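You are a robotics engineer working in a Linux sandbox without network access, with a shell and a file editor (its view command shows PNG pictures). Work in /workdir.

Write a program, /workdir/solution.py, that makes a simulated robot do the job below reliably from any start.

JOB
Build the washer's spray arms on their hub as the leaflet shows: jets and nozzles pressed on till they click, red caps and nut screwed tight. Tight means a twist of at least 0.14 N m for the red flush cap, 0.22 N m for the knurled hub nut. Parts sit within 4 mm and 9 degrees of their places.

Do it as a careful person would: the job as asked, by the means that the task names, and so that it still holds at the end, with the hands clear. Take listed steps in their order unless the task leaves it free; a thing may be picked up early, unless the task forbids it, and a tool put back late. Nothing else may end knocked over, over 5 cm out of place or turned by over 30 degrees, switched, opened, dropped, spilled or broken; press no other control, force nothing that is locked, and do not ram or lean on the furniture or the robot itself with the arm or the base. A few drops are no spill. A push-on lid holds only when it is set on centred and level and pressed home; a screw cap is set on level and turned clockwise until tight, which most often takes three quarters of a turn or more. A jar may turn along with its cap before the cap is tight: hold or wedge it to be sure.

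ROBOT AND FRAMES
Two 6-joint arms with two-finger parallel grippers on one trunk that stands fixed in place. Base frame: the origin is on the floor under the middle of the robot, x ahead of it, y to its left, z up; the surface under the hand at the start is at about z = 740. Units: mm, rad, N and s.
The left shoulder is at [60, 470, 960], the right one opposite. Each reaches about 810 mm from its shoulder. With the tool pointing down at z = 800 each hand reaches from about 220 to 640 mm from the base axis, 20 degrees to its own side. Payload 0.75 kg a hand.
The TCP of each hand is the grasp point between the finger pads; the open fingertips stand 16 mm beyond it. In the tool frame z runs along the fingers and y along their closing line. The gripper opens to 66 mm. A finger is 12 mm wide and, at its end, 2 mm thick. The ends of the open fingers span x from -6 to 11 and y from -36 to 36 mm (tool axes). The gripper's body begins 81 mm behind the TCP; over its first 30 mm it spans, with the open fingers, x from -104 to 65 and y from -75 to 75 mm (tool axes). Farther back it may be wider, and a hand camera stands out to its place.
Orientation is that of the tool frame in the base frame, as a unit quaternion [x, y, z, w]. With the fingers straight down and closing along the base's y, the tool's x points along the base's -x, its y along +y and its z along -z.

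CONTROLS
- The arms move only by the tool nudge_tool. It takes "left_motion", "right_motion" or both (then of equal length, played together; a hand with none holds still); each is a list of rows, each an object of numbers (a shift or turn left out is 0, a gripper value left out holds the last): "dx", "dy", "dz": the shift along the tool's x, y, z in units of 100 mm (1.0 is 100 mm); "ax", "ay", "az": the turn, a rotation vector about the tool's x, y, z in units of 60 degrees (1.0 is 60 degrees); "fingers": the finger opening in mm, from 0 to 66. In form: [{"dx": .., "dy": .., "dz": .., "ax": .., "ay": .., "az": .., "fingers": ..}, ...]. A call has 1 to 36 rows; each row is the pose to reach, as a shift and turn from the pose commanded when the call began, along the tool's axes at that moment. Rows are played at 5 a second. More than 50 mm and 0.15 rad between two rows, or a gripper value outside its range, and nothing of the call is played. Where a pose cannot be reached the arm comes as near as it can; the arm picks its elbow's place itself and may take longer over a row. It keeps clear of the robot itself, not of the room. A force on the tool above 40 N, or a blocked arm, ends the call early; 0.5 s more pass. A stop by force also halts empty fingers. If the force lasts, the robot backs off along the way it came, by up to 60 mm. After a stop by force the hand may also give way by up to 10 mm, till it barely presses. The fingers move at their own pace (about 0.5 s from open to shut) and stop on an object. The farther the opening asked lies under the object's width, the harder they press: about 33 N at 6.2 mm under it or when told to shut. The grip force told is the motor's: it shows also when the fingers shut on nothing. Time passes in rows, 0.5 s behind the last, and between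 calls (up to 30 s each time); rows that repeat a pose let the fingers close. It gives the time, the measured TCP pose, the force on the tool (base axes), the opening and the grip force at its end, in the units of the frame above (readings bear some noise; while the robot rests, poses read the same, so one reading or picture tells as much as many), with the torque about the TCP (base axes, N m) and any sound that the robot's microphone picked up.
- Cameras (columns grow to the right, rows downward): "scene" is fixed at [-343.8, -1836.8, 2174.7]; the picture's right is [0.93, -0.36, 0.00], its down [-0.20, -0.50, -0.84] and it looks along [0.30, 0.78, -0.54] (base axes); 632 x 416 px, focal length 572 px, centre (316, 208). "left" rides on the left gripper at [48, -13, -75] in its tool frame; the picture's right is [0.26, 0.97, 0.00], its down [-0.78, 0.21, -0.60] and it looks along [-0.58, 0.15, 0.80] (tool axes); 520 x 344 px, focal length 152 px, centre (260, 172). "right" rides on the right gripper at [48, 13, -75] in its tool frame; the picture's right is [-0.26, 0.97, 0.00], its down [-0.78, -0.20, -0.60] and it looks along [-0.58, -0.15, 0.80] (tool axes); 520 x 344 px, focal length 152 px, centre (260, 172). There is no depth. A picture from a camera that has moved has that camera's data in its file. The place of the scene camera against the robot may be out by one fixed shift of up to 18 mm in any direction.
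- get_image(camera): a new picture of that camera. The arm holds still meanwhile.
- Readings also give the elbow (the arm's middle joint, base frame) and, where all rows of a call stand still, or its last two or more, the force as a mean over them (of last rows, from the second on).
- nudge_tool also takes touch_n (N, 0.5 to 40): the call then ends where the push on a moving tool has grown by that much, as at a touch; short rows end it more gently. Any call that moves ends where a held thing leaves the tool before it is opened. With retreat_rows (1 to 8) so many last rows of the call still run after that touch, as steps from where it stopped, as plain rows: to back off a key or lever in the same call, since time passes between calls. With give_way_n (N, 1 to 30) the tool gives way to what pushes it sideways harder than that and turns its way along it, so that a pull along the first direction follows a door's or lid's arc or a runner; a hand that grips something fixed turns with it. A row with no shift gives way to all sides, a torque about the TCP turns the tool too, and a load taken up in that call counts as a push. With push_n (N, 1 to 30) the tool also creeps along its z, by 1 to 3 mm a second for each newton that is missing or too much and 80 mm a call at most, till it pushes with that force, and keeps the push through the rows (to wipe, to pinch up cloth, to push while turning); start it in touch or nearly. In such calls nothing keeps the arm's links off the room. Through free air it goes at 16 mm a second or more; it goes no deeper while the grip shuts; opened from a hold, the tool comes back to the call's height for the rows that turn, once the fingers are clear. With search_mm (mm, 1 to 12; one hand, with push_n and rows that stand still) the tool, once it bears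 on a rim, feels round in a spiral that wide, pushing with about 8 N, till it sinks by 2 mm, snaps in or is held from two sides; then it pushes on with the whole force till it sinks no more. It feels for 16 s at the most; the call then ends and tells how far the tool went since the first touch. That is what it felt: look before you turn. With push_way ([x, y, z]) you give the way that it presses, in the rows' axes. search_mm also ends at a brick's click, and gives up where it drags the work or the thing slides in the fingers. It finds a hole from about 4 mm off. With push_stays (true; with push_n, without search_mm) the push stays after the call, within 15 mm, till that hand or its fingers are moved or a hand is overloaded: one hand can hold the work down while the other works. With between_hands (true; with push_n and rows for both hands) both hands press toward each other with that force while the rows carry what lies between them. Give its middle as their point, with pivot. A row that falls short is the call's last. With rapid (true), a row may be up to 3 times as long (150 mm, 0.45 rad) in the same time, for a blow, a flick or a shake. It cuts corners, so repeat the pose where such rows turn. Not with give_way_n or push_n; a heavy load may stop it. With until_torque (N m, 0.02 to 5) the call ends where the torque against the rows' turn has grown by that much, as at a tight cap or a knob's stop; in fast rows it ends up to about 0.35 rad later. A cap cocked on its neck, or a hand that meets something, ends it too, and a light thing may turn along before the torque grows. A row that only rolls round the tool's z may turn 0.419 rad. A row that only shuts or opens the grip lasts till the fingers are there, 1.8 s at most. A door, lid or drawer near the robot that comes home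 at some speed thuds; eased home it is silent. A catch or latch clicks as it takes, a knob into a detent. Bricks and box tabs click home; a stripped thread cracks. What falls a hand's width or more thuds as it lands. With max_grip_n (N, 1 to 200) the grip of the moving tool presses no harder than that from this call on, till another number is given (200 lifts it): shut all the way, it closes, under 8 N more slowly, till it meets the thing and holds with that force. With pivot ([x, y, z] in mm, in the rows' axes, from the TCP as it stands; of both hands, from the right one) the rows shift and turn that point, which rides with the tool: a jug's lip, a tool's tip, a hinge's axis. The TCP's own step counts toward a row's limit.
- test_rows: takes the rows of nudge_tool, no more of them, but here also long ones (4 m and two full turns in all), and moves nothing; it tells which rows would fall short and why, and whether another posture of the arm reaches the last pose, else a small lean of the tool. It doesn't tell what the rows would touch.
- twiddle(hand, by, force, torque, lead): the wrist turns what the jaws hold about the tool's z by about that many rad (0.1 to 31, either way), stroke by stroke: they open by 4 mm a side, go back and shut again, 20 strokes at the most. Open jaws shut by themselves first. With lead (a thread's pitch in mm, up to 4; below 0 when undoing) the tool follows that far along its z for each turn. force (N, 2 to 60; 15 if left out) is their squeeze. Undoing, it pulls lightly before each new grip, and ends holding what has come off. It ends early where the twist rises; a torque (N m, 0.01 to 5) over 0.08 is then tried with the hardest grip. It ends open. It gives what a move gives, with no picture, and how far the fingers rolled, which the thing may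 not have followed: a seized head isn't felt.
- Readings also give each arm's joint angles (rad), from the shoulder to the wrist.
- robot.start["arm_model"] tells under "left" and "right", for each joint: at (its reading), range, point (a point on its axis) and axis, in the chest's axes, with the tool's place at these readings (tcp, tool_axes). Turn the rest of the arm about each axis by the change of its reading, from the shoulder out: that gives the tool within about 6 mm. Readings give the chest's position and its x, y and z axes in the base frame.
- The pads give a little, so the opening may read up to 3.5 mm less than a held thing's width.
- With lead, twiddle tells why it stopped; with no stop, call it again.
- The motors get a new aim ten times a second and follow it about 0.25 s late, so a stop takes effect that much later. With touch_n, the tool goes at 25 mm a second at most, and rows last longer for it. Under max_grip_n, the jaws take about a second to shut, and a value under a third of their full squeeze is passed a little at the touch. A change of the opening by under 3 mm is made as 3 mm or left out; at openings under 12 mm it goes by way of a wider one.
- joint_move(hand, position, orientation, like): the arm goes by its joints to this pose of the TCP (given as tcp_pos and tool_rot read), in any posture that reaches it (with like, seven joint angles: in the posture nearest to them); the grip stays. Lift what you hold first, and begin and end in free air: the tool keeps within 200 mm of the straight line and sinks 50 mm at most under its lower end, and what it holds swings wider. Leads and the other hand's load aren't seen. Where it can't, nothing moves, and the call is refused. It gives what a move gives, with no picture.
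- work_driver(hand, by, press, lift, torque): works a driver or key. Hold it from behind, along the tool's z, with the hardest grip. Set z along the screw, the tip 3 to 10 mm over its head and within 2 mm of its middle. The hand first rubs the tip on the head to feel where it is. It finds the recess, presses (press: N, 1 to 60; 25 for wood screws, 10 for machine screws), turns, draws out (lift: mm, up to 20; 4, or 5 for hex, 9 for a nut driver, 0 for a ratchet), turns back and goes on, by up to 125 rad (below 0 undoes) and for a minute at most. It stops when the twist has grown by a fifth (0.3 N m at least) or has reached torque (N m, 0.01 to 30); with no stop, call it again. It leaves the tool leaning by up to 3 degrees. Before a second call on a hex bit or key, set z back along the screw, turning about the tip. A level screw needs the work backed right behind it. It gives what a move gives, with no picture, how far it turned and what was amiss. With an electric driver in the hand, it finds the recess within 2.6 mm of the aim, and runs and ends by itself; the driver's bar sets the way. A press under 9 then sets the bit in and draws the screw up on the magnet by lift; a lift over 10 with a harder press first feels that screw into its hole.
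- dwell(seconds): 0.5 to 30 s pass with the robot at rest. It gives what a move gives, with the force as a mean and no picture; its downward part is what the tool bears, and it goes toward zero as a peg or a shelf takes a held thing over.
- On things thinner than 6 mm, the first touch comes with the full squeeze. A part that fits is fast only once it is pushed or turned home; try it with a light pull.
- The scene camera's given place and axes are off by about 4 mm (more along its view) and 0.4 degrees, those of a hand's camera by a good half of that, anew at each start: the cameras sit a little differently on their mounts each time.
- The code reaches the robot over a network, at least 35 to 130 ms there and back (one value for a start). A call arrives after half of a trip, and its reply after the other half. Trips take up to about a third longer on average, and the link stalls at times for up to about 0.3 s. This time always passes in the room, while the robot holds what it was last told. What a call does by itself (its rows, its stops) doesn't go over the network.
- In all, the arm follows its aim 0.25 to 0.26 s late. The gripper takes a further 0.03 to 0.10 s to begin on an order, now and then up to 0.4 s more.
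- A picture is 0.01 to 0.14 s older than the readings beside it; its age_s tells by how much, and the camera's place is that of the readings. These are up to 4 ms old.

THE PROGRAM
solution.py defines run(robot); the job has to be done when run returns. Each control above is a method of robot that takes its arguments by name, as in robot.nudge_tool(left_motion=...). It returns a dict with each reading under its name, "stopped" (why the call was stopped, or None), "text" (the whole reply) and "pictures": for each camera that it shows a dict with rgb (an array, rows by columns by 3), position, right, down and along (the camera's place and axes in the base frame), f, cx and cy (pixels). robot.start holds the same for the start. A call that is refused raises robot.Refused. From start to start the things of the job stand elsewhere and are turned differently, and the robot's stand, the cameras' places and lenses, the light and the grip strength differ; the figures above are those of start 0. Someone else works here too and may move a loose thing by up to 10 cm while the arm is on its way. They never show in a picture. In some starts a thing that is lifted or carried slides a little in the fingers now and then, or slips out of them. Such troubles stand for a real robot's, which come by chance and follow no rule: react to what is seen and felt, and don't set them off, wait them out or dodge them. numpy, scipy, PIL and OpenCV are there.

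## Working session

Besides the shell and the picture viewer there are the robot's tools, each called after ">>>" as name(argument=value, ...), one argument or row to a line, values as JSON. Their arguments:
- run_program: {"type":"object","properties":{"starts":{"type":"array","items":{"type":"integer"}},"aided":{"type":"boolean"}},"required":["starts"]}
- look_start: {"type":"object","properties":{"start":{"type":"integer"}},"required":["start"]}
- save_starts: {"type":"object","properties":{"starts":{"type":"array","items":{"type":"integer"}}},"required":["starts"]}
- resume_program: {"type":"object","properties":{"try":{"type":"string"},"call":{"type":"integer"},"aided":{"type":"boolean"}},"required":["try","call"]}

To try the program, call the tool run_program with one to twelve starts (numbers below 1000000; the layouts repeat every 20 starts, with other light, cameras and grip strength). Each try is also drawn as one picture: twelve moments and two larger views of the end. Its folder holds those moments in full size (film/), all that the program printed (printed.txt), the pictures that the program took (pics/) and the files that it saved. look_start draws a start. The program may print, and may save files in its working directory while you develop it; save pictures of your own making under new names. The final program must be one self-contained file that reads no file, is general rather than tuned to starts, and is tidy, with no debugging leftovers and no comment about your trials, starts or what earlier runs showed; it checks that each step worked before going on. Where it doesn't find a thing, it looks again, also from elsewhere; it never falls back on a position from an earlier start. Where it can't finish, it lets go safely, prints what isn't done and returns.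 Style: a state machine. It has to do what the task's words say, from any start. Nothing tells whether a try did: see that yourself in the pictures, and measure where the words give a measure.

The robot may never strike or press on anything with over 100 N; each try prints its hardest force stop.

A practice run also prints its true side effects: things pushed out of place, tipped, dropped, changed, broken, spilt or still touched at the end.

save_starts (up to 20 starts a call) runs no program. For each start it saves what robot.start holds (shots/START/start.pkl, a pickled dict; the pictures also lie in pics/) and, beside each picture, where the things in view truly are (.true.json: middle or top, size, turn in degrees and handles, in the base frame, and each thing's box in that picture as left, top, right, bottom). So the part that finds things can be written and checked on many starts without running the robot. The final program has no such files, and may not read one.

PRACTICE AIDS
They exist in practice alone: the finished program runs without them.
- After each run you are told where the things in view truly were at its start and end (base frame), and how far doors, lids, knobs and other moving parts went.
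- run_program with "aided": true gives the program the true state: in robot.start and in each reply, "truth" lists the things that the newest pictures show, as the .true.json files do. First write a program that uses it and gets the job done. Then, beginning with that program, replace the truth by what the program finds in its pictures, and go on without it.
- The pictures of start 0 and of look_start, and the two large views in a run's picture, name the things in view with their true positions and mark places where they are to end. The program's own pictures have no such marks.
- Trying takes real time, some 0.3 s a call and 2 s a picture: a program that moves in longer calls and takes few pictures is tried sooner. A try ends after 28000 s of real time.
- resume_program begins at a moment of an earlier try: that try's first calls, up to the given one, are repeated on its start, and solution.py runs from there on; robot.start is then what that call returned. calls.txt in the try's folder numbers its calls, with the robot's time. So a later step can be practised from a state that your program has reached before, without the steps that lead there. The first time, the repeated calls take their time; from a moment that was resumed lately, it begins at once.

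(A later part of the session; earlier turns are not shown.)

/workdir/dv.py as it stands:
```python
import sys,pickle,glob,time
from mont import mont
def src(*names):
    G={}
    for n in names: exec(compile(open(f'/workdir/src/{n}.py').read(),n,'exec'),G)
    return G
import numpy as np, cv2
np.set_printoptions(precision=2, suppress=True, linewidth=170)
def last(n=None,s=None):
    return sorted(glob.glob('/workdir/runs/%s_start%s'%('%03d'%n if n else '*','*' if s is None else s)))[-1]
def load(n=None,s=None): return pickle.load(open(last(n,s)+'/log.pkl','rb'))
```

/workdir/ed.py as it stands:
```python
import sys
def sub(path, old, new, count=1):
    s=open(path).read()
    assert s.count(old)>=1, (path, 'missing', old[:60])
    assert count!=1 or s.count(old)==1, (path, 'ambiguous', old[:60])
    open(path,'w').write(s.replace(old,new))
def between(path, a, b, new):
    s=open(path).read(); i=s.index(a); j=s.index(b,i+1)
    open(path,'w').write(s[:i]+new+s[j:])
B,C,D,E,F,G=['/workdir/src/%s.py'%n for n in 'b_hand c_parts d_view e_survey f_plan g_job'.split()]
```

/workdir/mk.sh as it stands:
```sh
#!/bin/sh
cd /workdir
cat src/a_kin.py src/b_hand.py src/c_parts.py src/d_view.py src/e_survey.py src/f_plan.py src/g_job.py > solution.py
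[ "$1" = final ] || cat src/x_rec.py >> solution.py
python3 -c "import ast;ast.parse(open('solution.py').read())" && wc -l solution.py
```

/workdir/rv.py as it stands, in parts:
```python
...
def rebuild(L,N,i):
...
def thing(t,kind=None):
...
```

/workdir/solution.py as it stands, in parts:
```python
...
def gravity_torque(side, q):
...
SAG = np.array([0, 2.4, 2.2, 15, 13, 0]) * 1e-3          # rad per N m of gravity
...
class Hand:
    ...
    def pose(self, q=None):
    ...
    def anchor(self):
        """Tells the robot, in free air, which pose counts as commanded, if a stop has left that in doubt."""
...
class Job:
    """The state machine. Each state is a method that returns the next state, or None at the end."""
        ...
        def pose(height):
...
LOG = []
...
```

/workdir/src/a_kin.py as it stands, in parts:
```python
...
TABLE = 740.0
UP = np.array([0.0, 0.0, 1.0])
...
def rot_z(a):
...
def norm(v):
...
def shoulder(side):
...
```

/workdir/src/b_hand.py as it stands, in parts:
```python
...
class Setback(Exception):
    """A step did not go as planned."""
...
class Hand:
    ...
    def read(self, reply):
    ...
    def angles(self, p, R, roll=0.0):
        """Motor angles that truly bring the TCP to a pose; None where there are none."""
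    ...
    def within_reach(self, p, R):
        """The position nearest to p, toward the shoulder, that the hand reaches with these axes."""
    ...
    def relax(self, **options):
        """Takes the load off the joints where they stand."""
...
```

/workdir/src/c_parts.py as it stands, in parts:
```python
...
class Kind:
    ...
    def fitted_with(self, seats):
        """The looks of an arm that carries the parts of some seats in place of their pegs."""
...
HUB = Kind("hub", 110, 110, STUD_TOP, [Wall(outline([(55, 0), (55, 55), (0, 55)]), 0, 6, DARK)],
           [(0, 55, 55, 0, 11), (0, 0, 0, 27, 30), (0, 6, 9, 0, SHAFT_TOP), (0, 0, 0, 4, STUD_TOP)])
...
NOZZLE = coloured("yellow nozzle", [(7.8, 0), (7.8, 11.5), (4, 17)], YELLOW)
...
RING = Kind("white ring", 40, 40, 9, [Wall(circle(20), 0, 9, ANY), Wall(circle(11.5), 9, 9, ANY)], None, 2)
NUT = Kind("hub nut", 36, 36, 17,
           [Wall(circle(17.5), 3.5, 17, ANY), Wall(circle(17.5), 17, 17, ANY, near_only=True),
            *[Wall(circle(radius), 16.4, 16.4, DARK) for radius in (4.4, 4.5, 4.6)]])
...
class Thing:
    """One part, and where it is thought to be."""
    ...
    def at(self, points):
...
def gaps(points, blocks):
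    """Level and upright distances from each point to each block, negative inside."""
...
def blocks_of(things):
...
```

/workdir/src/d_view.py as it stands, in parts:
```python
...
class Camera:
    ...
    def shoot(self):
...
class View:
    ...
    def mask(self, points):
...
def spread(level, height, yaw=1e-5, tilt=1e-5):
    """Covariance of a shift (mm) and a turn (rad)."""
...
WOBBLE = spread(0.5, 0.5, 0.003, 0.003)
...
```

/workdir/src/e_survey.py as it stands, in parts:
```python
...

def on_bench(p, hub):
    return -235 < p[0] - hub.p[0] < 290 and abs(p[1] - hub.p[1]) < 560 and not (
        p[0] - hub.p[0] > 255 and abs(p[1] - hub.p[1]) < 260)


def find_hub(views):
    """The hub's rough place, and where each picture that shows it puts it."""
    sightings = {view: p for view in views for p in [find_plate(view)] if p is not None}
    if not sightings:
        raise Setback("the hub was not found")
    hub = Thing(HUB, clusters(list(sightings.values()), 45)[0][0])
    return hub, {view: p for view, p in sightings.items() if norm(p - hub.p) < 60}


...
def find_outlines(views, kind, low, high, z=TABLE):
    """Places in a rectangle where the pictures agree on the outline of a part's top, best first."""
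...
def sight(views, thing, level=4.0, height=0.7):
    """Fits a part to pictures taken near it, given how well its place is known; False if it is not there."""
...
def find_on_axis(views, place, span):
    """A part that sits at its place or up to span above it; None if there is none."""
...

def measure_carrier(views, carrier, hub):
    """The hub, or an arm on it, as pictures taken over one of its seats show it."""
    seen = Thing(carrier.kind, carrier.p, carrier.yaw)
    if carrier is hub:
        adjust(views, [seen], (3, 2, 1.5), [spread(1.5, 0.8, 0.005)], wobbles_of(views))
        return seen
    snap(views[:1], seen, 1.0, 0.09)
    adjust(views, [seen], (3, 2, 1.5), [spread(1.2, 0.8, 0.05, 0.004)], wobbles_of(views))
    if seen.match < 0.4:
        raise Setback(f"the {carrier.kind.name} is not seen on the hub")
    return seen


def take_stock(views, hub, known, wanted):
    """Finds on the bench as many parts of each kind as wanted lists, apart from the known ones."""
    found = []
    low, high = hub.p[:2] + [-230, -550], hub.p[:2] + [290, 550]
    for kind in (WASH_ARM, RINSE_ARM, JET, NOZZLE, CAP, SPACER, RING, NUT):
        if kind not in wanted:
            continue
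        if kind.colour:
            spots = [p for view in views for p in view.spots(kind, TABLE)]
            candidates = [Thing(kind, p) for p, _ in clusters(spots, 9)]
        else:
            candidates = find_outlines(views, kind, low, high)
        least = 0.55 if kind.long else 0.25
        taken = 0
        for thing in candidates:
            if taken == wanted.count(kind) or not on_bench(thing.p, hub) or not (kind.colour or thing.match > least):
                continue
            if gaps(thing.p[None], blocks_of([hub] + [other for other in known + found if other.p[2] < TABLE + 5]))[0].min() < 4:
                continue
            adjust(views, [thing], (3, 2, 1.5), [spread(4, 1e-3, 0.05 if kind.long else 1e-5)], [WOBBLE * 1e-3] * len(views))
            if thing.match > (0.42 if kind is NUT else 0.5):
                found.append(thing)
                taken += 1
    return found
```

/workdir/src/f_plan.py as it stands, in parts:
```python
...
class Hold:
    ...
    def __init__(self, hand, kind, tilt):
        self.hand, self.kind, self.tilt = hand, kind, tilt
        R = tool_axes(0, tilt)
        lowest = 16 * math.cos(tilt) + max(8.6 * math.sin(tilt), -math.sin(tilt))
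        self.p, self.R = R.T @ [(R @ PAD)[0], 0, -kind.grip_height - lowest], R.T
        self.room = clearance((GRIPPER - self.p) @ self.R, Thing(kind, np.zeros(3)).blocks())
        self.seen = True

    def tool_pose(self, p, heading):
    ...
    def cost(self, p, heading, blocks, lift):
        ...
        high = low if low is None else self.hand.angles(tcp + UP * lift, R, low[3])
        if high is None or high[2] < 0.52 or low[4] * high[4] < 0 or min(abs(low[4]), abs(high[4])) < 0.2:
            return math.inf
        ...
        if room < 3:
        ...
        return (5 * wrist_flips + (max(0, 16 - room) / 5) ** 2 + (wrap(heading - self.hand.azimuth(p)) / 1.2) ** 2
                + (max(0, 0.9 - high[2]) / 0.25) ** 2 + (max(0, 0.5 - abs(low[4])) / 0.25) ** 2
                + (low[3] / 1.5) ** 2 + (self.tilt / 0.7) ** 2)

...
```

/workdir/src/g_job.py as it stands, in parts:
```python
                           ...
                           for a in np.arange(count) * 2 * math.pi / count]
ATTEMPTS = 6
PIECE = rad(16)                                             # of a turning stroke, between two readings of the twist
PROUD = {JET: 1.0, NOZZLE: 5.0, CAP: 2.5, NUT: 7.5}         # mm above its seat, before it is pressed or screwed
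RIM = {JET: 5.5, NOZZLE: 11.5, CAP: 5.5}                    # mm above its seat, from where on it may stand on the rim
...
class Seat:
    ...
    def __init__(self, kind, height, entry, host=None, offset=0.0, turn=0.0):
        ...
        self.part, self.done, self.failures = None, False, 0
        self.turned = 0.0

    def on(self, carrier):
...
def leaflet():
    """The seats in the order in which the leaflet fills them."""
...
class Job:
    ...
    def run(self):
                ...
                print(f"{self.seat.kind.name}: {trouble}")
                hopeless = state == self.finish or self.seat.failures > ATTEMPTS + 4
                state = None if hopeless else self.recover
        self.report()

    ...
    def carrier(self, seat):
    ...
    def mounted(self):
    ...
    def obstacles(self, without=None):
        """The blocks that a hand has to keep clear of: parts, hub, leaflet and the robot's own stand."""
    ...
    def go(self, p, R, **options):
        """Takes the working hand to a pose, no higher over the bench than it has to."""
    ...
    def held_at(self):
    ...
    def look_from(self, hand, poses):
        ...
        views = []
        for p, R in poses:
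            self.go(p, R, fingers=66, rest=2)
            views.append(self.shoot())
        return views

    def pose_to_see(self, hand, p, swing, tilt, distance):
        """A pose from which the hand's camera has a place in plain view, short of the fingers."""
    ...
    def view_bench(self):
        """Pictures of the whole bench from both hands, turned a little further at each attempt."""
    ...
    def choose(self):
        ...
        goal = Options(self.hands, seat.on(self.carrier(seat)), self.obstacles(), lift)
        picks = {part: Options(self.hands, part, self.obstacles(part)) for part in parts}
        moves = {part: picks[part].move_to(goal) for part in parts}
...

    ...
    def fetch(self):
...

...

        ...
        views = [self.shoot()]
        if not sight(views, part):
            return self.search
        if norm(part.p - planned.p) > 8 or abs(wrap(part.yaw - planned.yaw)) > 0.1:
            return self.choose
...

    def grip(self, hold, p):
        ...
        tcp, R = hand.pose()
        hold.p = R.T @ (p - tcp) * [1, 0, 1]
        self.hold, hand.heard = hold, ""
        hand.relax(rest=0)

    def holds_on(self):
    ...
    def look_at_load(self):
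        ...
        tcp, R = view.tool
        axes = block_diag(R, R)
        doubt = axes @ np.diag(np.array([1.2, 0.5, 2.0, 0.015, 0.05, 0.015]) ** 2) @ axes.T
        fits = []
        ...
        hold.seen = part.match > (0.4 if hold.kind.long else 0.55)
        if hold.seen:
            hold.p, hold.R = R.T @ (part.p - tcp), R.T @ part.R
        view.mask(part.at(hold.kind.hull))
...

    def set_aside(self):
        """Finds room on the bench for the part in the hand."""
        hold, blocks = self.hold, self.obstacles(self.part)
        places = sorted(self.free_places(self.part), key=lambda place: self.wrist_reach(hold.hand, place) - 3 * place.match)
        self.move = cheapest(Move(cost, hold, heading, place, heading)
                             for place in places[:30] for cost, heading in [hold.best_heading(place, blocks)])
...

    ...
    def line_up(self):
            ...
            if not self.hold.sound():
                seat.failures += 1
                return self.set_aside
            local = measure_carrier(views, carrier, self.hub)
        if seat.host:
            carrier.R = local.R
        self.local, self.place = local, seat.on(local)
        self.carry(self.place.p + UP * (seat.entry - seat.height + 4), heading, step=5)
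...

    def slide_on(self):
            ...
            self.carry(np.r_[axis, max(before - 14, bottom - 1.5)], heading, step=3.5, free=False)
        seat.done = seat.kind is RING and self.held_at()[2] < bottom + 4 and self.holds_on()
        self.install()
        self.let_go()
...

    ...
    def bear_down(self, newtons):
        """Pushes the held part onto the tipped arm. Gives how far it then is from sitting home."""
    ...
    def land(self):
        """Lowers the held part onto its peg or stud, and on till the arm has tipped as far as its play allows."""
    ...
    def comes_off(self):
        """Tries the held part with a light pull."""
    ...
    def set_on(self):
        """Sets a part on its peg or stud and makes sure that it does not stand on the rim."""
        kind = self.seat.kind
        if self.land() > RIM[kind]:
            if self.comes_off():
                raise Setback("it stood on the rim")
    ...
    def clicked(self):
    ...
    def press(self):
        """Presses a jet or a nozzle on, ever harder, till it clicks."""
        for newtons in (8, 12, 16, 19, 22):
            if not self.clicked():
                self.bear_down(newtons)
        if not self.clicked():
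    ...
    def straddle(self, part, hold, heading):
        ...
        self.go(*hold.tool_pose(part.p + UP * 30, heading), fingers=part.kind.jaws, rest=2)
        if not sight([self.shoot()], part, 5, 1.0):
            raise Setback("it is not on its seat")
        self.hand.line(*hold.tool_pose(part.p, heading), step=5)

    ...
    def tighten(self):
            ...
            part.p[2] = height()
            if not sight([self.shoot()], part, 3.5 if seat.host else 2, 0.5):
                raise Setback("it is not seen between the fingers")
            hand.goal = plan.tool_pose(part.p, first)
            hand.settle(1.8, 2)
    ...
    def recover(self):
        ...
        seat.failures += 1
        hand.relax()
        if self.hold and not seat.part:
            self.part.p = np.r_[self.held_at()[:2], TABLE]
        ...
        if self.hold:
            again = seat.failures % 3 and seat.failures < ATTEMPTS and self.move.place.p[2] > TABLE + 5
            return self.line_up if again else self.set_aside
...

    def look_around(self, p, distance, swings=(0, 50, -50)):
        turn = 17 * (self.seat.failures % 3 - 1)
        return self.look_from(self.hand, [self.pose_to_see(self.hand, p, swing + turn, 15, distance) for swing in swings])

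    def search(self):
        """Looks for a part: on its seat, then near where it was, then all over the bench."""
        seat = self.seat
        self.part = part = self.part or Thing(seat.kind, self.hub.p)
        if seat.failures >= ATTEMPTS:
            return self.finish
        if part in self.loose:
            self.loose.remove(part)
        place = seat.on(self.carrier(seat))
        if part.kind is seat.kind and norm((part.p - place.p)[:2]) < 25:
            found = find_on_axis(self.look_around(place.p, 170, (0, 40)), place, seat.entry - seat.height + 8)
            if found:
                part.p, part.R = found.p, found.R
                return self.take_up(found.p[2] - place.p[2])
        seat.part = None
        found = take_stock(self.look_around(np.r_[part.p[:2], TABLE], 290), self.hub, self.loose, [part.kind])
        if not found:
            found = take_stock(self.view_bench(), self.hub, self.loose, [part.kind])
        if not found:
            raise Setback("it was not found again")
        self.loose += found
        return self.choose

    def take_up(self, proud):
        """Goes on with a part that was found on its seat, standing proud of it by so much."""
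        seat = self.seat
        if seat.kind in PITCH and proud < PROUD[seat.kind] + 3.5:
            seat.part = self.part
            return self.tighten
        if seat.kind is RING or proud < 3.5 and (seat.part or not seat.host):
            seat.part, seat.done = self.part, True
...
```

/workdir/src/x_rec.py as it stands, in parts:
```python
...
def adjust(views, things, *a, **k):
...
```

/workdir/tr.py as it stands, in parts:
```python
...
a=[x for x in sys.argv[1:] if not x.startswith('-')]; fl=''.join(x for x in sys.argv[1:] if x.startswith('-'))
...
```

```bash
cd /workdir && cat > /tmp/n6.py <<'E'
import sys; sys.path.insert(0,'/workdir')
from rv import *
for run,s in [(31,s) for s in (0,1,2,5,6,9,10,15)]+[(29,s) for s in (5,15)]:
    L,N=load(run,s); i0,_,k=[x for x in N if x[1]=='>choose'][0]
    N2=[(0,'x',k)]; V=[rebuild(L,N2,i) for i in range(i0+1) if L[i][0]=='get_image']; hub=thing(k['hub'])
    T=[t for v in V for t in L[v.index][2]['truth'] if 'nut' in t['name']][0]['centre']
    c=find_outlines(V,NUT,hub.p[:2]+[-230,-550],hub.p[:2]+[290,550]); o=[]
    known=[thing(t) for t in k['loose'] if t[0]!='hub nut']
    for t in c[:6]:
        m=t.match
        if not on_bench(t.p,hub) or gaps(t.p[None],blocks_of([hub]+known))[0].min()<4: continue
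        adjust(V,[t],(3,2,1.5),[spread(4,1e-3)],[WOBBLE*1e-3]*len(V)); o.append('%s%.2f/%.2f'%('*'*(norm(t.p[:2]-T[:2])<14),m,t.match))
    print(run,s,*o)
E
python3 /tmp/n6.py
```

```text
31 0 *0.69/0.88
31 1 *0.69/0.82
31 2 *0.56/0.80
31 5 *0.58/0.80
31 6 *0.52/0.76
31 9 *0.67/0.86
31 10 *0.80/0.85
31 15 *0.47/0.67
29 5 *0.59/0.80
29 15 *0.47/0.68
```

```bash
cd /workdir && cat > /tmp/e2.py <<'E'
import sys; sys.path.insert(0,'/workdir')
from ed import *
# survey
between(E,'def on_bench(p, hub):','def find_hub','''def on_bench(p, hub, astray=0.0):
    """Whether p is in the work area, or at most astray beyond it, and not on the leaflet."""
    x, y = (p - hub.p)[:2]
    return -235 < x < 290 + astray and abs(y) < 560 + astray / 2 and not (x > 255 and abs(y) < 260)


''')
sub(E,'''def measure_carrier(views, carrier, hub):
    """The hub, or an arm on it, as pictures taken over one of its seats show it."""
    seen = Thing(carrier.kind, carrier.p, carrier.yaw)
    if carrier is hub:
''','''def measure_carrier(views, carrier, filled):
    """The hub, or an arm on it with some seats filled, as pictures taken from just above show it."""
    seen = Thing(carrier.kind.fitted_with(filled), carrier.p, carrier.yaw)
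    if carrier.kind is HUB:
''')
sub(E,'if seen.match < 0.4:','if seen.match < 0.3:')
sub(E,'def take_stock(views, hub, known, wanted):','def take_stock(views, hub, known, wanted, astray=0.0):')
sub(E,'hub.p[:2] + [-230, -550], hub.p[:2] + [290, 550]','hub.p[:2] + [-230, -550 - astray / 2], hub.p[:2] + [290 + astray, 550 + astray / 2]')
sub(E,'not on_bench(thing.p, hub) or','not on_bench(thing.p, hub, astray) or')
sub(E,'if thing.match > (0.42 if kind is NUT else 0.5):','if thing.match > 0.5:')
# plan
sub(F,'''        self.seen = True
''','''        self.taken, self.seen = (self.p, self.R), True
''')
sub(F,'''        if high is None or high[2] < 0.52 or low[4]''','''        least_bend = 0.52 if p[2] < TABLE + 5 else 0.68
        if high is None or min(low[2], high[2]) < least_bend or low[4] * high[4] < 0 or min(abs(low[4]), abs(high[4])) < 0.2:
            return math.inf
XX''')
import re
s=open(F).read(); s=re.sub(r'XX.*\n.*return math.inf\n','',s); open(F,'w').write(s)
sub(F,'(max(0, 0.9 - high[2]) / 0.25) ** 2','(max(0, 0.95 - high[2]) / 0.18) ** 2')
# job
sub(G,'ATTEMPTS = 6\n','''AIMS = [(0, 0, 0), (-1.5, 0, 0), (1.5, 0, 0), (0, 1.4, 0), (0, -1.4, 0)]    # mm ahead and to the left, landing by landing
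ATTEMPTS = 15                                               # setbacks at one seat
ASTRAY = 110.0                                              # mm by which a part may be off the work area
''')
sub(G,'''        self.turned = 0.0
''','''        self.landings, self.turned, self.shunned = 0, 0.0, set()
''')
sub(G,'''                hopeless = state == self.finish or self.seat.failures > ATTEMPTS + 4
                state = None if hopeless else self.recover
''','''                self.seat.failures += 1
                state = None if state == self.finish else self.finish if self.seat.failures > ATTEMPTS + 4 else self.recover
''')
sub(G,'''        seat.failures += 1
        hand.relax()
''','''        hand.relax()
''')
sub(G,'''        for p, R in poses:
            self.go(p, R, fingers=66, rest=2)
            views.append(self.shoot())
''','''        for p, R in poses:
            if hand.angles(hand.within_reach(p, R), R) is not None:
                self.go(p, R, fingers=66, rest=2)
                views.append(self.shoot())
''')
sub(G,'''        picks = {part: Options''','''        for way in seat.shunned & set(goal.ways):
            goal.ways[way] = goal.ways[way][0] + 4, goal.ways[way][1]
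        picks = {part: Options''')
sub(G,'''        if not sight(views, part):
            return self.search
        if norm''','''        if not sight(views, part):
            raise Setback(f"the {kind.name} is not where it was")
        if norm''')
sub(G,'''        if not sight(views, part):
            return self.search
''','''        if not sight(views, part):
            raise Setback(f"the {kind.name} is not where it was")
''')
sub(G,'''        hold.p = R.T @ (p - tcp) * [1, 0, 1]
''','''        hold.p = R.T @ (p - tcp) * [1, 0, 1]
        hold.taken = hold.p, hold.R
''')
between(G,'''        axes = block_diag(R, R)
''','''        if hold.seen:
''','''        taken, upright = tcp + R @ hold.taken[0], R @ hold.taken[1]
        axes = block_diag(upright, R)
        doubt = axes @ np.diag(np.array([1.2, 1.2, 1.1, 0.015, 0.05, 0.015]) ** 2) @ axes.T
        fits = []
        for slid in (0, 4, -4, 8, 12, 16):
            part = Thing(hold.kind, taken - UP * slid)
            part.R = upright
            adjust([view], [part], (6, 4, 3, 2, 1.5), [doubt], [WOBBLE * 1e-4])
            fits.append((part.match - 0.1 * (slid != 0) - 0.01 * norm(part.p - taken + UP * slid) ** 2, part))
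            if fits[-1][0] > 0.8:
                break
        part = max(fits, key=lambda fit: fit[0])[1]
        hold.seen = part.match > (0.4 if hold.kind.long else 0.45)
''')
sub(G,'''        hold, blocks = self.hold, self.obstacles(self.part)
''','''        hold, blocks = self.hold, self.obstacles(self.part)
        self.seat.shunned.add((hold.hand, hold.tilt))
''')
sub(G,'''            local = measure_carrier(views, carrier, self.hub)
        if seat.host:
            carrier.R = local.R
''','''            local = measure_carrier(views, carrier, [other for other in self.seats if other.done and seat.host and other.host is seat.host])
        if seat.host:
            carrier.R = local.R
            local.p = local.p + rot_z(heading) @ AIMS[seat.landings % len(AIMS)]
''')
sub(G,'''        kind = self.seat.kind
        if self.land() > RIM[kind]:''','''        kind = self.seat.kind
        self.seat.landings += 1
        if self.land() > RIM[kind]:''')
between(G,'''        """Presses a jet or a nozzle on, ever harder''','''        if not self.clicked():
            raise''','''        """Presses a jet or a nozzle on, ever harder, till it clicks. A nozzle that doesn't sink is off centre."""
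        landed = self.held_at()[2]
        for newtons in (8, 12, 16, 19, 22):
            stuck = self.seat.kind is NOZZLE and self.seat.landings <= len(AIMS) and self.held_at()[2] > landed - 2.7
            if self.clicked() or stuck and newtons > 16:
                break
            self.bear_down(newtons)
''')
sub(G,'''        if not sight([self.shoot()], part, 5, 1.0):
            raise Setback("it is not on its seat")
''','''        sight([self.shoot()], part, 5 if self.seat.host else 2, 1.0)
''')
sub(G,'''            if not sight([self.shoot()], part, 3.5 if seat.host else 2, 0.5):
                raise Setback("it is not seen between the fingers")
''','''            sight([self.shoot()], part, 3.5 if seat.host else 2, 0.5)
''')
sub(G,'again = seat.failures % 3 and','again = seat.failures % 6 and')
between(G,'    def look_around(','    def take_up(','''    def look_around(self, p, distance, swings=(0, 50, -50)):
        hand = self.hand if norm(p - shoulder(self.hand.side)) < 700 else self.hands[int(p[1] < 0)]
        turn = 17 * (self.seat.failures % 3 - 1)
        return self.look_from(hand, [self.pose_to_see(hand, p, swing + turn, 15, distance) for swing in swings])

    def find_loose(self, views, kind):
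        """Looks in pictures for one more part on the bench, with the assembly blanked out."""
        for view, thing in itertools.product(views, [self.hub] + self.mounted()):
            view.mask(thing.at(thing.kind.hull))
        return take_stock(views, self.hub, self.loose, [kind], ASTRAY)

    def search(self):
        """Looks for a part: on its seat, then near where it was, then all over the bench."""
        seat = self.seat
        self.part = part = self.part or Thing(seat.kind, self.hub.p)
        if seat.failures >= ATTEMPTS:
            return self.finish
        if part in self.loose:
            self.loose.remove(part)
        place = seat.on(self.carrier(seat))
        if part.kind is seat.kind and norm((part.p - place.p)[:2]) < 25:
            found = find_on_axis(self.look_around(place.p, 170, (0, 40)), place, seat.entry - seat.height + 8)
            if found:
                part.p, part.R = found.p, found.R
                return self.take_up(found.p[2] - place.p[2])
        seat.part = None
        found = (self.find_loose(self.look_around(np.r_[part.p[:2], TABLE], 290), part.kind)
                 or self.find_loose(self.view_bench(), part.kind))
        if not found:
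            raise Setback("it was not found again")
        self.loose += found
        return self.choose

''')
sub(G,'''        seat.done = seat.kind is RING and self.held_at()[2] < bottom + 4 and self.holds_on()
''','''        if seat.kind is NUT and self.comes_off():
            raise Setback("it has not caught the thread")
        seat.done = seat.kind is RING and self.held_at()[2] < bottom + 4 and self.holds_on()
''')
E
python3 /tmp/e2.py && sed -n '/def cost(self, p/,/def best_heading/p' src/f_plan.py && grep -n "def mask" -A5 src/d_view.py && ./mk.sh && time python3 tplan.py $(seq 0 19)
```

```text
    def cost(self, p, heading, blocks, lift):
        """How awkward it is to have the part at p, coming straight down from lift above it."""
        tcp, R = self.tool_pose(p, heading)
        low = self.hand.angles(tcp, R)
        high = low if low is None else self.hand.angles(tcp + UP * lift, R, low[3])
        least_bend = 0.52 if p[2] < TABLE + 5 else 0.68
        if high is None or min(low[2], high[2]) < least_bend or low[4] * high[4] < 0 or min(abs(low[4]), abs(high[4])) < 0.2:
            return math.inf
        room = min(self.room, clearance(hand_points(self.kind.jaws) @ R.T + tcp, blocks))
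        if room < 3:
            return math.inf
        looking = self.hand.angles(tcp + UP * (lift + 50), R, high[3])
        wrist_flips = looking is not None and (looking[4] * np.sign(low[4]) < 0.15 or abs(looking[3]) > 1.5)
        return (5 * wrist_flips + (max(0, 16 - room) / 5) ** 2 + (wrap(heading - self.hand.azimuth(p)) / 1.2) ** 2
                + (max(0, 0.95 - high[2]) / 0.18) ** 2 + (max(0, 0.5 - abs(low[4])) / 0.25) ** 2
                + (low[3] / 1.5) ** 2 + (self.tilt / 0.7) ** 2)

    def best_heading(self, place, blocks, lift=30.0, sweep=0.0):
98:    def mask_fingers(self):
99-        self.hidden = np.zeros(self.rgb.shape[:2], "u1")
100-        self.hidden[int(self.centre[1] + 0.5 * self.focal):] = 1
101-        for sign, lump in itertools.product((1, -1), FINGER_LUMPS):
102-            self.mask(self.on_finger(lump, sign))
103-        self.hidden[:2] = self.hidden[:, :2] = self.hidden[:, -2:] = 1
--
105:    def mask(self, points):
106-        hull = cv2.convexHull(self.project(points)[0].astype("i4"))
107-        cv2.fillConvexPoly(self.hidden, hull, 1)
108-        cv2.polylines(self.hidden, [hull], True, 1, 7)
109-
110-    def project(self, points):
1767 solution.py
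0 [471. 100.] t 8 max 1.2 rin:L24(5) was:L12(1) jet:L0(1) jet:L12(1) jet:L0(1) jet:L24(1) cap:L0(0)[L0,128] cap:L35(2)[R24,128] spa:R44(3) >rin:R12(10) rin:L0(1) noz:L35(3) noz:L24(2) noz:L12(1) noz:R35(3) noz:R35(3) noz:R24(2) rin:L0(3) nut:L35(2)[L12,128]
1 [420.  50.] t 10 max 0.9 rin:L24(6) >noz:L12(8) was:L12(1) jet:L0(1) jet:L12(2) jet:L0(1) jet:L24(3) cap:L0(0)[L0,128] cap:L35(2)[R0,128] spa:L12(0) >noz:L35(10) rin:R35(5) noz:L35(2) noz:R35(3) noz:L12(3) noz:R12(2) noz:R12(2) noz:L44(6) rin:R44(5) nut:L12(1)[L12,128]
2 [471. -51.] t 14 max 1.1 rin:L35(6) >rin:R0(4) >jet:R0(4) >noz:L44(8) >cap:L12(4) was:L35(4) jet:L24(2) jet:R0(1) jet:L12(1) >jet:L0(5) jet:R0(1) cap:L0(0)[L0,128] >cap:L0(4) cap:R0(0)[R0,128] spa:R35(2) >noz:R0(4) rin:R12(2) noz:R35(3) noz:R24(3) noz:R24(2) noz:R12(1) noz:R0(1) noz:L12(1) rin:L44(5) nut:R12(1)[R24,128]
3 [470.   0.] t 9 max 1.0 rin:L24(5) >jet:L24(8) was:L24(2) jet:L12(1) >jet:L24(6) jet:R12(1) jet:L0(1) jet:L35(6) cap:L0(0)[L0,128] cap:L50(6)[R0,128] spa:R24(1) rin:R35(5) noz:R44(4) noz:R44(3) noz:R35(3) noz:R12(1) noz:R24(2) noz:R0(1) rin:R50(7) nut:R35(4)[L35,96]
4 [470.   0.] t 9 max 1.0 rin:L24(5) >spa:R0(4) >nut:L0(4) was:L24(2) jet:L12(1) jet:R12(1) jet:L0(1) jet:L35(5) cap:L0(0)[L0,128] >cap:L12(4) cap:R0(0)[R0,128] spa:R24(2) rin:R35(3) noz:R44(4) noz:R35(3) noz:L35(3) noz:R12(1) noz:R12(1) noz:R50(6) rin:R35(4) nut:L24(1)[L35,96]
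5 [470. -50.] t 10 max 1.0 rin:R24(5) >rin:R0(4) was:L35(4) jet:L24(1) jet:R12(1) jet:L12(1) >jet:L0(5) jet:R0(1) cap:L0(0)[L0,128] cap:R12(0)[R0,128] spa:R24(5) >noz:R50(9) rin:R44(3) noz:R35(3) noz:R24(3) noz:R24(2) noz:R12(1) noz:R12(1) noz:R0(1) rin:L44(5) nut:R12(1)[R24,128]
6 [520. -50.] t 12 max 1.3 rin:R24(5) >noz:R0(4) >spa:L12(4) >nut:R0(4) >was:L0(8) was:R35(2) jet:L24(2) jet:R35(2) jet:L24(2) >jet:L0(5) jet:R12(1) cap:L12(0)[L24,128] >cap:L12(4) cap:R0(0)[R0,128] spa:R24(1) >rin:R35(8) rin:R24(3) noz:R50(4) noz:R44(3) noz:R35(2) noz:R24(1) noz:R12(2) noz:R24(2) rin:R35(4) nut:R24(2)[R35,96]
7 [470. 100.] t 11 max 1.2 rin:L24(5) >spa:L24(5) was:L0(1) jet:L0(1) jet:L12(1) jet:L0(1) jet:L24(2) cap:L0(0)[L0,128] cap:L35(2)[R24,128] spa:L12(0) >noz:L35(7) >rin:R24(9) rin:L0(1) noz:L35(2) noz:L24(1) noz:L12(1) noz:L0(1) noz:L12(1) noz:R24(2) rin:L12(3) nut:R44(4)[L12,128]
8 [470. -50.] t 13 max 1.1 rin:R24(5) >noz:R0(4) >cap:L0(4) >rin:R44(8) >was:L0(9) was:L35(4) jet:L24(1) jet:R12(1) jet:L12(1) >jet:L0(5) jet:R0(1) cap:L0(0)[L0,128] >cap:L0(5) cap:R0(0)[R0,128] spa:L50(7) rin:R12(1) noz:R35(3) noz:R24(3) noz:R24(2) noz:R0(1) noz:R0(1) noz:R12(2) rin:R12(4) nut:R12(0)[R24,128]
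9 [470.  -0.] t 9 max 0.9 rin:L24(5) >noz:R0(4) >noz:L0(4) was:L24(2) jet:L12(1) jet:R24(2) jet:L0(1) jet:R35(3) cap:L0(0)[L0,128] cap:L50(6)[R0,128] spa:R24(2) rin:R24(4) noz:R44(4) noz:R35(3) noz:R35(3) noz:R12(1) noz:L12(1) noz:R0(1) rin:L24(5) nut:R35(2)[L35,96]Traceback (most recent call last):
  File "/workdir/tplan.py", line 7, in <module>
    hub,parts=pickle.load(open(f'v/lay{s}.pkl','rb'))
                          ~~~~^^^^^^^^^^^^^^^^^^^^^^
FileNotFoundError: [Errno 2] No such file or directory: 'v/lay10.pkl'

real	1m46.792s
user	1m46.652s
sys	0m0.055s
```

```bash
cd /workdir && cat > /tmp/e3.py <<'E'
import sys; sys.path.insert(0,'/workdir')
from ed import *
sub(G,'''        for way in seat.shunned & set(goal.ways):
            goal.ways[way] = goal.ways[way][0] + 4, goal.ways[way][1]
''','''        goal.ways = {way: (1.5 * cost + 4 * (way in seat.shunned), heading) for way, (cost, heading) in goal.ways.items()}
''')
E
python3 /tmp/e3.py; cat > mkres.py <<'E'
# dev: mkres.py RUN START SEAT [extra.py] -> solution.py that resumes at the first choose of that seat
from dv import *
import base64,subprocess
L,N=load(int(sys.argv[1]),int(sys.argv[2])); seat=int(sys.argv[3])
i,_,k=[x for x in N if x[1]=='<choose' and x[2]['seat']==seat][0]
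st=dict(L[0][2]); st['pictures']={n:{a:(np.asarray(b).tolist()) for a,b in p.items() if a!='rgb'} for n,p in st['pictures'].items()}; st.pop('truth',None)
last={}
for h in('left','right'):
    j=i
    while not(isinstance(L[j][2],dict) and h+'_tcp_pos' in L[j][2]): j-=1
    last.update({a:b for a,b in L[j][2].items() if a.startswith(h)})
st0={a:b for a,b in st.items()}
blob=base64.b64encode(pickle.dumps((st0,last,k))).decode()
subprocess.run(['./mk.sh'])
open('solution.py','a').write('''
import base64
def _run(robot):
    st0,last,k=pickle.loads(base64.b64decode("%s"))
    robot.start=st0; LOG[0]=('start',{},st0); J=Job(robot); KK={x.name:x for x in list(globals().values()) if isinstance(x,Kind)}
    def th(t):
        x=Thing(KK[t[0]],t[1]); x.R=t[2].copy(); return x
    J.hub=th(k['hub']); J.loose=[th(t) for t in k['loose']]
    for s,t in zip(J.seats,k['mounted']): s.part=th(t); s.done=True
    for h in J.hands:
        h.errors,J.cameras[h].mount_error,J.cameras[h].white,h.forth,h.back=k['cal'][h.name]
        h.read(last); h.command=h.q-SAG*gravity_torque(h.side,h.q); h.goal=h.pose(); h.anchor()
    J.hand=[h for h in J.hands if h.name==k['hand']][0]
    J.survey=J.choose
    if 'hook' in globals(): hook(J)
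    J.run()
'''%blob+(open(sys.argv[4]).read() if len(sys.argv)>4 else ''))
print('resume try=%s call=%d'%(last_ if 0 else '%03d_start%s'%(int(sys.argv[1]),sys.argv[2]),i))
E
python3 mkres.py 31 6 17; grep -n "^ *92[3-9]\b" runs/031_start6/calls.txt | cut -c1-120;  python3 tr.py 31 6 920 935
```

```text
1766 solution.py
resume try=031_start6 call=927
923:923 1528.8 s nudge_tool
924:924 1529.8 s nudge_tool
925:925 1530.6 s nudge_tool
926:926 1532.0 s nudge_tool
927:927 1533.4 s nudge_tool
928:928 1539.3 s nudge_tool
929:929 1539.4 s get_image
922 1527s >slide_on  r seat 16
927 1533s >fetch  r seat 17 hub nut [336.0 -125.9 740.0] cost 1.3 right tilt 24 pick 96 place [520.0 -44.0 854.0] 43
```

>>> resume_program(
  try="031_start6",
  call=927,
  aided=true,
)

```text
start 6: the program ran to its end; ended at 2256 s after 477 calls; force stops 0; side effects: none; picture: runs/032_start6/film.png
truly, at the start (base frame, mm): grey wash arm middle [520.0, 195.0, 756.0], turned 0.0 degrees; black rinse arm middle [454.0, -433.0, 752.0], turned 74.0 degrees; green spacer middle [540.0, 95.0, 753.0], turned -23.0 degrees; white thrust ring middle [634.0, -93.0, 744.0], turned -130.0 degrees; white thrust ring middle [376.0, 58.0, 744.0], turned 114.0 degrees; blue jet middle [425.0, 348.0, 749.0], turned -169.0 degrees; blue jet middle [550.0, 257.0, 749.0], turned 124.0 degrees; blue jet middle [435.0, 105.0, 749.0], turned -48.0 degrees; blue jet middle [482.0, 299.0, 749.0], turned -157.0 degrees; red flush cap middle [418.0, 272.0, 748.0], turned 114.0 degrees; red flush cap middle [587.0, 341.0, 748.0], turned -102.0 degrees; yellow nozzle middle [428.0, -94.0, 748.0], turned 102.0 degrees; yellow nozzle middle [408.0, -171.0, 748.0], turned -52.0 degrees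; yellow nozzle middle [497.0, -242.0, 748.0], turned -113.0 degrees; yellow nozzle middle [561.0, -209.0, 748.0], turned -5.0 degrees; knurled hub nut middle [485.0, -185.0, 748.0], turned -47.0 degrees
truly, at the end (base frame, mm): grey wash arm middle [520.0, -50.0, 795.0], turned -91.0 degrees; black rinse arm middle [520.0, -49.0, 841.0], turned -1.0 degrees; white thrust ring middle [519.0, -50.0, 849.0], turned -176.0 degrees; white thrust ring middle [519.0, -50.0, 774.0], turned 98.0 degrees; blue jet middle [519.0, -145.0, 812.0], turned 97.0 degrees; blue jet middle [521.0, 0.0, 812.0], turned 86.0 degrees; blue jet middle [520.0, -100.0, 812.0], turned -54.0 degrees; blue jet middle [522.0, 45.0, 812.0], turned -178.0 degrees; red flush cap middle [518.0, -203.0, 811.0], turned 54.0 degrees; red flush cap middle [523.0, 103.0, 811.0], turned -128.0 degrees; yellow nozzle middle [390.0, -48.0, 853.0], turned 64.0 degrees; yellow nozzle middle [470.0, -49.0, 854.0], turned -49.0 degrees; yellow nozzle middle [430.0, -48.0, 853.0], turned -116.0 degrees; yellow nozzle middle [650.0, -51.0, 854.0], turned 5.0 degrees; knurled hub nut middle [520.0, -50.0, 862.0], turned -115.0 degrees; red clip middle [450.0, -665.0, 752.0], turned -90.0 degrees
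hub nut: it has not caught the thread
hub nut: it has not caught the thread
hub nut: it has not caught the thread
hub nut: it has not caught the thread
hub nut: it has not caught the thread
hub nut: it has not caught the thread
hub nut: it has not caught the thread
The spray arms are built.
```

```bash
cd /workdir && python3 tr.py 32 6 -d | grep -A9 ">slide_on" | grep -v "recover\|^--" | cut -c1-120 | awk 'NR<20 || NR>55'; python3 st.py 32 6 | tail -8
```

```text
19 1564s >slide_on  r seat 17
   20 drive r at [520.9 -45.4 861.3] miss [0.8 -1.1 -0.4] [-0.1 -0.2 0.0] F [-0 0 2] T [-0.08 0.05 -0.09] op 35.1  
   21 drive r at [521.0 -45.4 861.2] miss [0.1 -0.0 -0.1] [0.0 -0.0 -0.0] F [-3 -2 -0] T [-0.01 -0.15 0.00] op 35.1  
   22 drive r at [520.1 -45.4 873.9] miss [-0.5 0.2 -5.4] [-0.4 0.6 -0.0] F [1 1 -4] T [0.00 -0.06 -0.05] op 35.1  
22 1568s !slide_on Setback('it has not caught the thread')
   23 drive r at [519.8 -45.8 874.2] miss [-0.2 -0.4 0.4] [-0.1 0.1 0.0] F [-5 -5 -3] T [0.05 -0.10 0.00] op 35.1  
   24 drive r at [519.5 -45.8 888.1] miss [-0.0 0.2 -3.2] [-0.4 0.5 0.0] F [1 1 -4] T [0.04 -0.07 -0.01] op 35.1  
24 1571s >line_up  r seat 17
   25 drive r at [520.3 -44.5 908.2] miss [0.5 -0.3 -2.8] [-0.3 0.3 0.1] F [4 3 -3] T [-0.11 0.06 0.05] op 35.1  
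31 1579s >slide_on  r seat 17
   32 drive r at [521.7 -44.1 866.4] miss [1.6 0.2 4.7] [-0.0 -0.4 0.1] F [2 1 9] T [-0.13 0.26 -0.07] op 35.1  
   33 drive r at [526.9 -45.6 867.9] miss [4.7 -1.4 6.2] [0.4 -0.6 -0.0] F [2 0 7] T [-0.06 0.17 -0.06] op 35.1  
   34 drive r at [522.8 -43.2 866.8] miss [1.6 -0.6 5.0] [0.0 -0.5 0.4] F [1 0 8] T [-0.16 0.18 0.01] op 35.1  
   35 drive r at [521.7 -44.7 862.8] miss [2.7 -2.1 1.1] [-0.1 -0.2 0.0] F [0 -1 3] T [-0.03 0.10 -0.10] op 35.1  
   36 drive r at [521.7 -44.8 863.1] miss [-0.0 0.0 0.3] [-0.1 -0.0 0.0] F [-6 -5 -3] T [0.04 -0.13 -0.01] op 35.1  
   37 drive r at [519.7 -45.7 875.0] miss [-1.9 -0.9 -3.9] [-0.2 0.3 0.1] F [1 1 -5] T [0.05 -0.09 -0.03] op 35.1  
37 1590s !slide_on Setback('it has not caught the thread')
   38 drive r at [519.4 -45.9 875.3] miss [-0.3 -0.2 0.3] [-0.0 0.1 -0.1] F [3 4 0] T [-0.10 0.04 0.02] op 35.1  
45 1599s >slide_on  r seat 17
   98 drive r at [520.6 -44.5 881.0] miss [-0.1 0.3 3.0] [0.2 0.1 0.0] F [1 1 -5] T [0.02 -0.03 -0.03] op 34.7  
98 1680s !slide_on Setback('it has not caught the thread')
122 1715s >slide_on  r seat 17
   123 drive r at [523.0 -42.7 868.0] miss [2.5 0.1 6.2] [0.3 -0.5 0.0] F [-1 -0 5] T [-0.13 0.12 -0.02] op 34.7  
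   124 drive r at [521.8 -39.0 868.1] miss [-0.7 3.6 6.3] [0.6 -0.6 0.2] F [-0 1 5] T [-0.11 0.11 -0.08] op 34.7  
   125 drive r at [521.1 -37.5 867.8] miss [-0.5 3.4 6.0] [0.5 -0.5 0.2] F [-1 0 5] T [-0.11 0.12 -0.11] op 34.7  
   126 drive r at [518.6 -37.0 868.2] miss [-1.0 3.9 6.4] [0.6 -0.5 0.5] F [-3 -1 5] T [0.09 0.01 -0.02] op 34.7  
   127 drive r at [517.7 -39.4 868.1] miss [-0.8 3.2 6.3] [0.6 -0.4 0.4] F [-2 -0 5] T [-0.12 0.12 -0.06] op 34.7  
   128 drive r at [520.3 -40.9 867.7] miss [0.7 3.5 5.9] [0.6 -0.8 0.2] F [1 2 7] T [-0.05 0.11 -0.07] op 34.7  
   129 drive r at [522.3 -42.7 867.8] miss [0.8 1.6 6.0] [0.5 -0.4 -0.0] F [1 1 6] T [-0.05 0.16 -0.08] op 34.7  
   130 drive r at [523.8 -41.1 867.9] miss [-0.6 1.6 6.1] [0.4 -0.6 0.1] F [-4 -2 5] T [0.03 0.11 -0.06] op 34.7  
   131 drive r at [523.5 -37.7 868.0] miss [-0.1 2.7 6.2] [0.6 -0.5 0.2] F [-1 0 5] T [-0.10 0.14 -0.08] op 34.7  
146 1757s >slide_on  r seat 17
   147 drive r at [523.3 -42.5 868.5] miss [2.1 1.1 6.7] [0.6 -0.8 -0.0] F [-0 1 6] T [-0.13 0.09 -0.08] op 34.3  
   148 drive r at [522.9 -40.4 868.8] miss [-0.3 3.2 7.1] [0.7 -0.7 0.2] F [-1 1 6] T [-0.13 0.11 -0.08] op 34.3  
   149 drive r at [521.2 -38.5 868.7] miss [-0.9 3.4 7.0] [0.6 -0.4 0.1] F [-1 -0 6] T [-0.17 0.11 -0.07] op 34.3  
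   150 drive r at [519.7 -38.2 868.6] miss [-0.4 3.7 6.8] [0.5 -0.6 0.4] F [-1 1 6] T [-0.12 0.05 -0.02] op 34.3  
   151 drive r at [518.5 -40.9 868.8] miss [-0.5 2.7 7.0] [0.6 -0.4 0.3] F [-1 0 6] T [-0.16 0.09 -0.03] op 34.3  
   152 drive r at [520.1 -42.5 868.6] miss [-0.1 2.8 6.8] [0.6 -0.6 0.0] F [-1 0 7] T [-0.15 0.06 -0.09] op 34.3  
   153 drive r at [522.9 -42.3 868.6] miss [0.7 3.1 6.9] [0.6 -0.6 0.1] F [-0 1 7] T [-0.11 0.12 -0.06] op 34.3  
   154 drive r at [524.6 -39.9 868.5] miss [-0.4 3.6 6.8] [0.7 -0.8 0.3] F [-1 1 6] T [-0.10 0.12 -0.06] op 34.3  
   155 drive r at [525.1 -39.2 868.3] miss [0.9 2.1 6.5] [0.8 -0.5 0.2] F [0 1 6] T [-0.14 0.14 -0.02] op 34.3  
  17 r t35 g32 at [520.7 -45.7 856.8] hp 6.8 10/-0 14/+0 10/+0  8/+0 11/-0 11/-1
  18 r t35 g33 at [520.7 -44.7 856. ] hp 11.1  9/+0  6/+0  2/+0  6/+1 12/+1  9/+1
  19 r t35 g33 at [520.7 -44.9 855.8] hp 10.7  9/-0  8/+0  7/+0 10/+0 10/+0  8/+0
  20 r t35 g33 at [520.6 -45.4 855.9] hp 6.0 13/+0  6/+0  9/+0 11/+0 12/-0 10/-0
  21 r t35 g33 at [520.5 -45.6 855.4] hp 7.6 11/+0 12/+1  7/+0 11/+0 13/+0 11/-0
  22 r t35 g33 at [520.7 -44.8 854.7] hp 9.2  7/+0  7/+0  4/+0  9/+0 13/+1 25/+0
  23 r t35 g33 at [520.7 -45.1 854.6] hp 8.2 31/+2 52/+1
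  24 r t35 g33 at [520.7 -45.6 854.5] hp 9.7 52/+0 16/+1 41/+1
```

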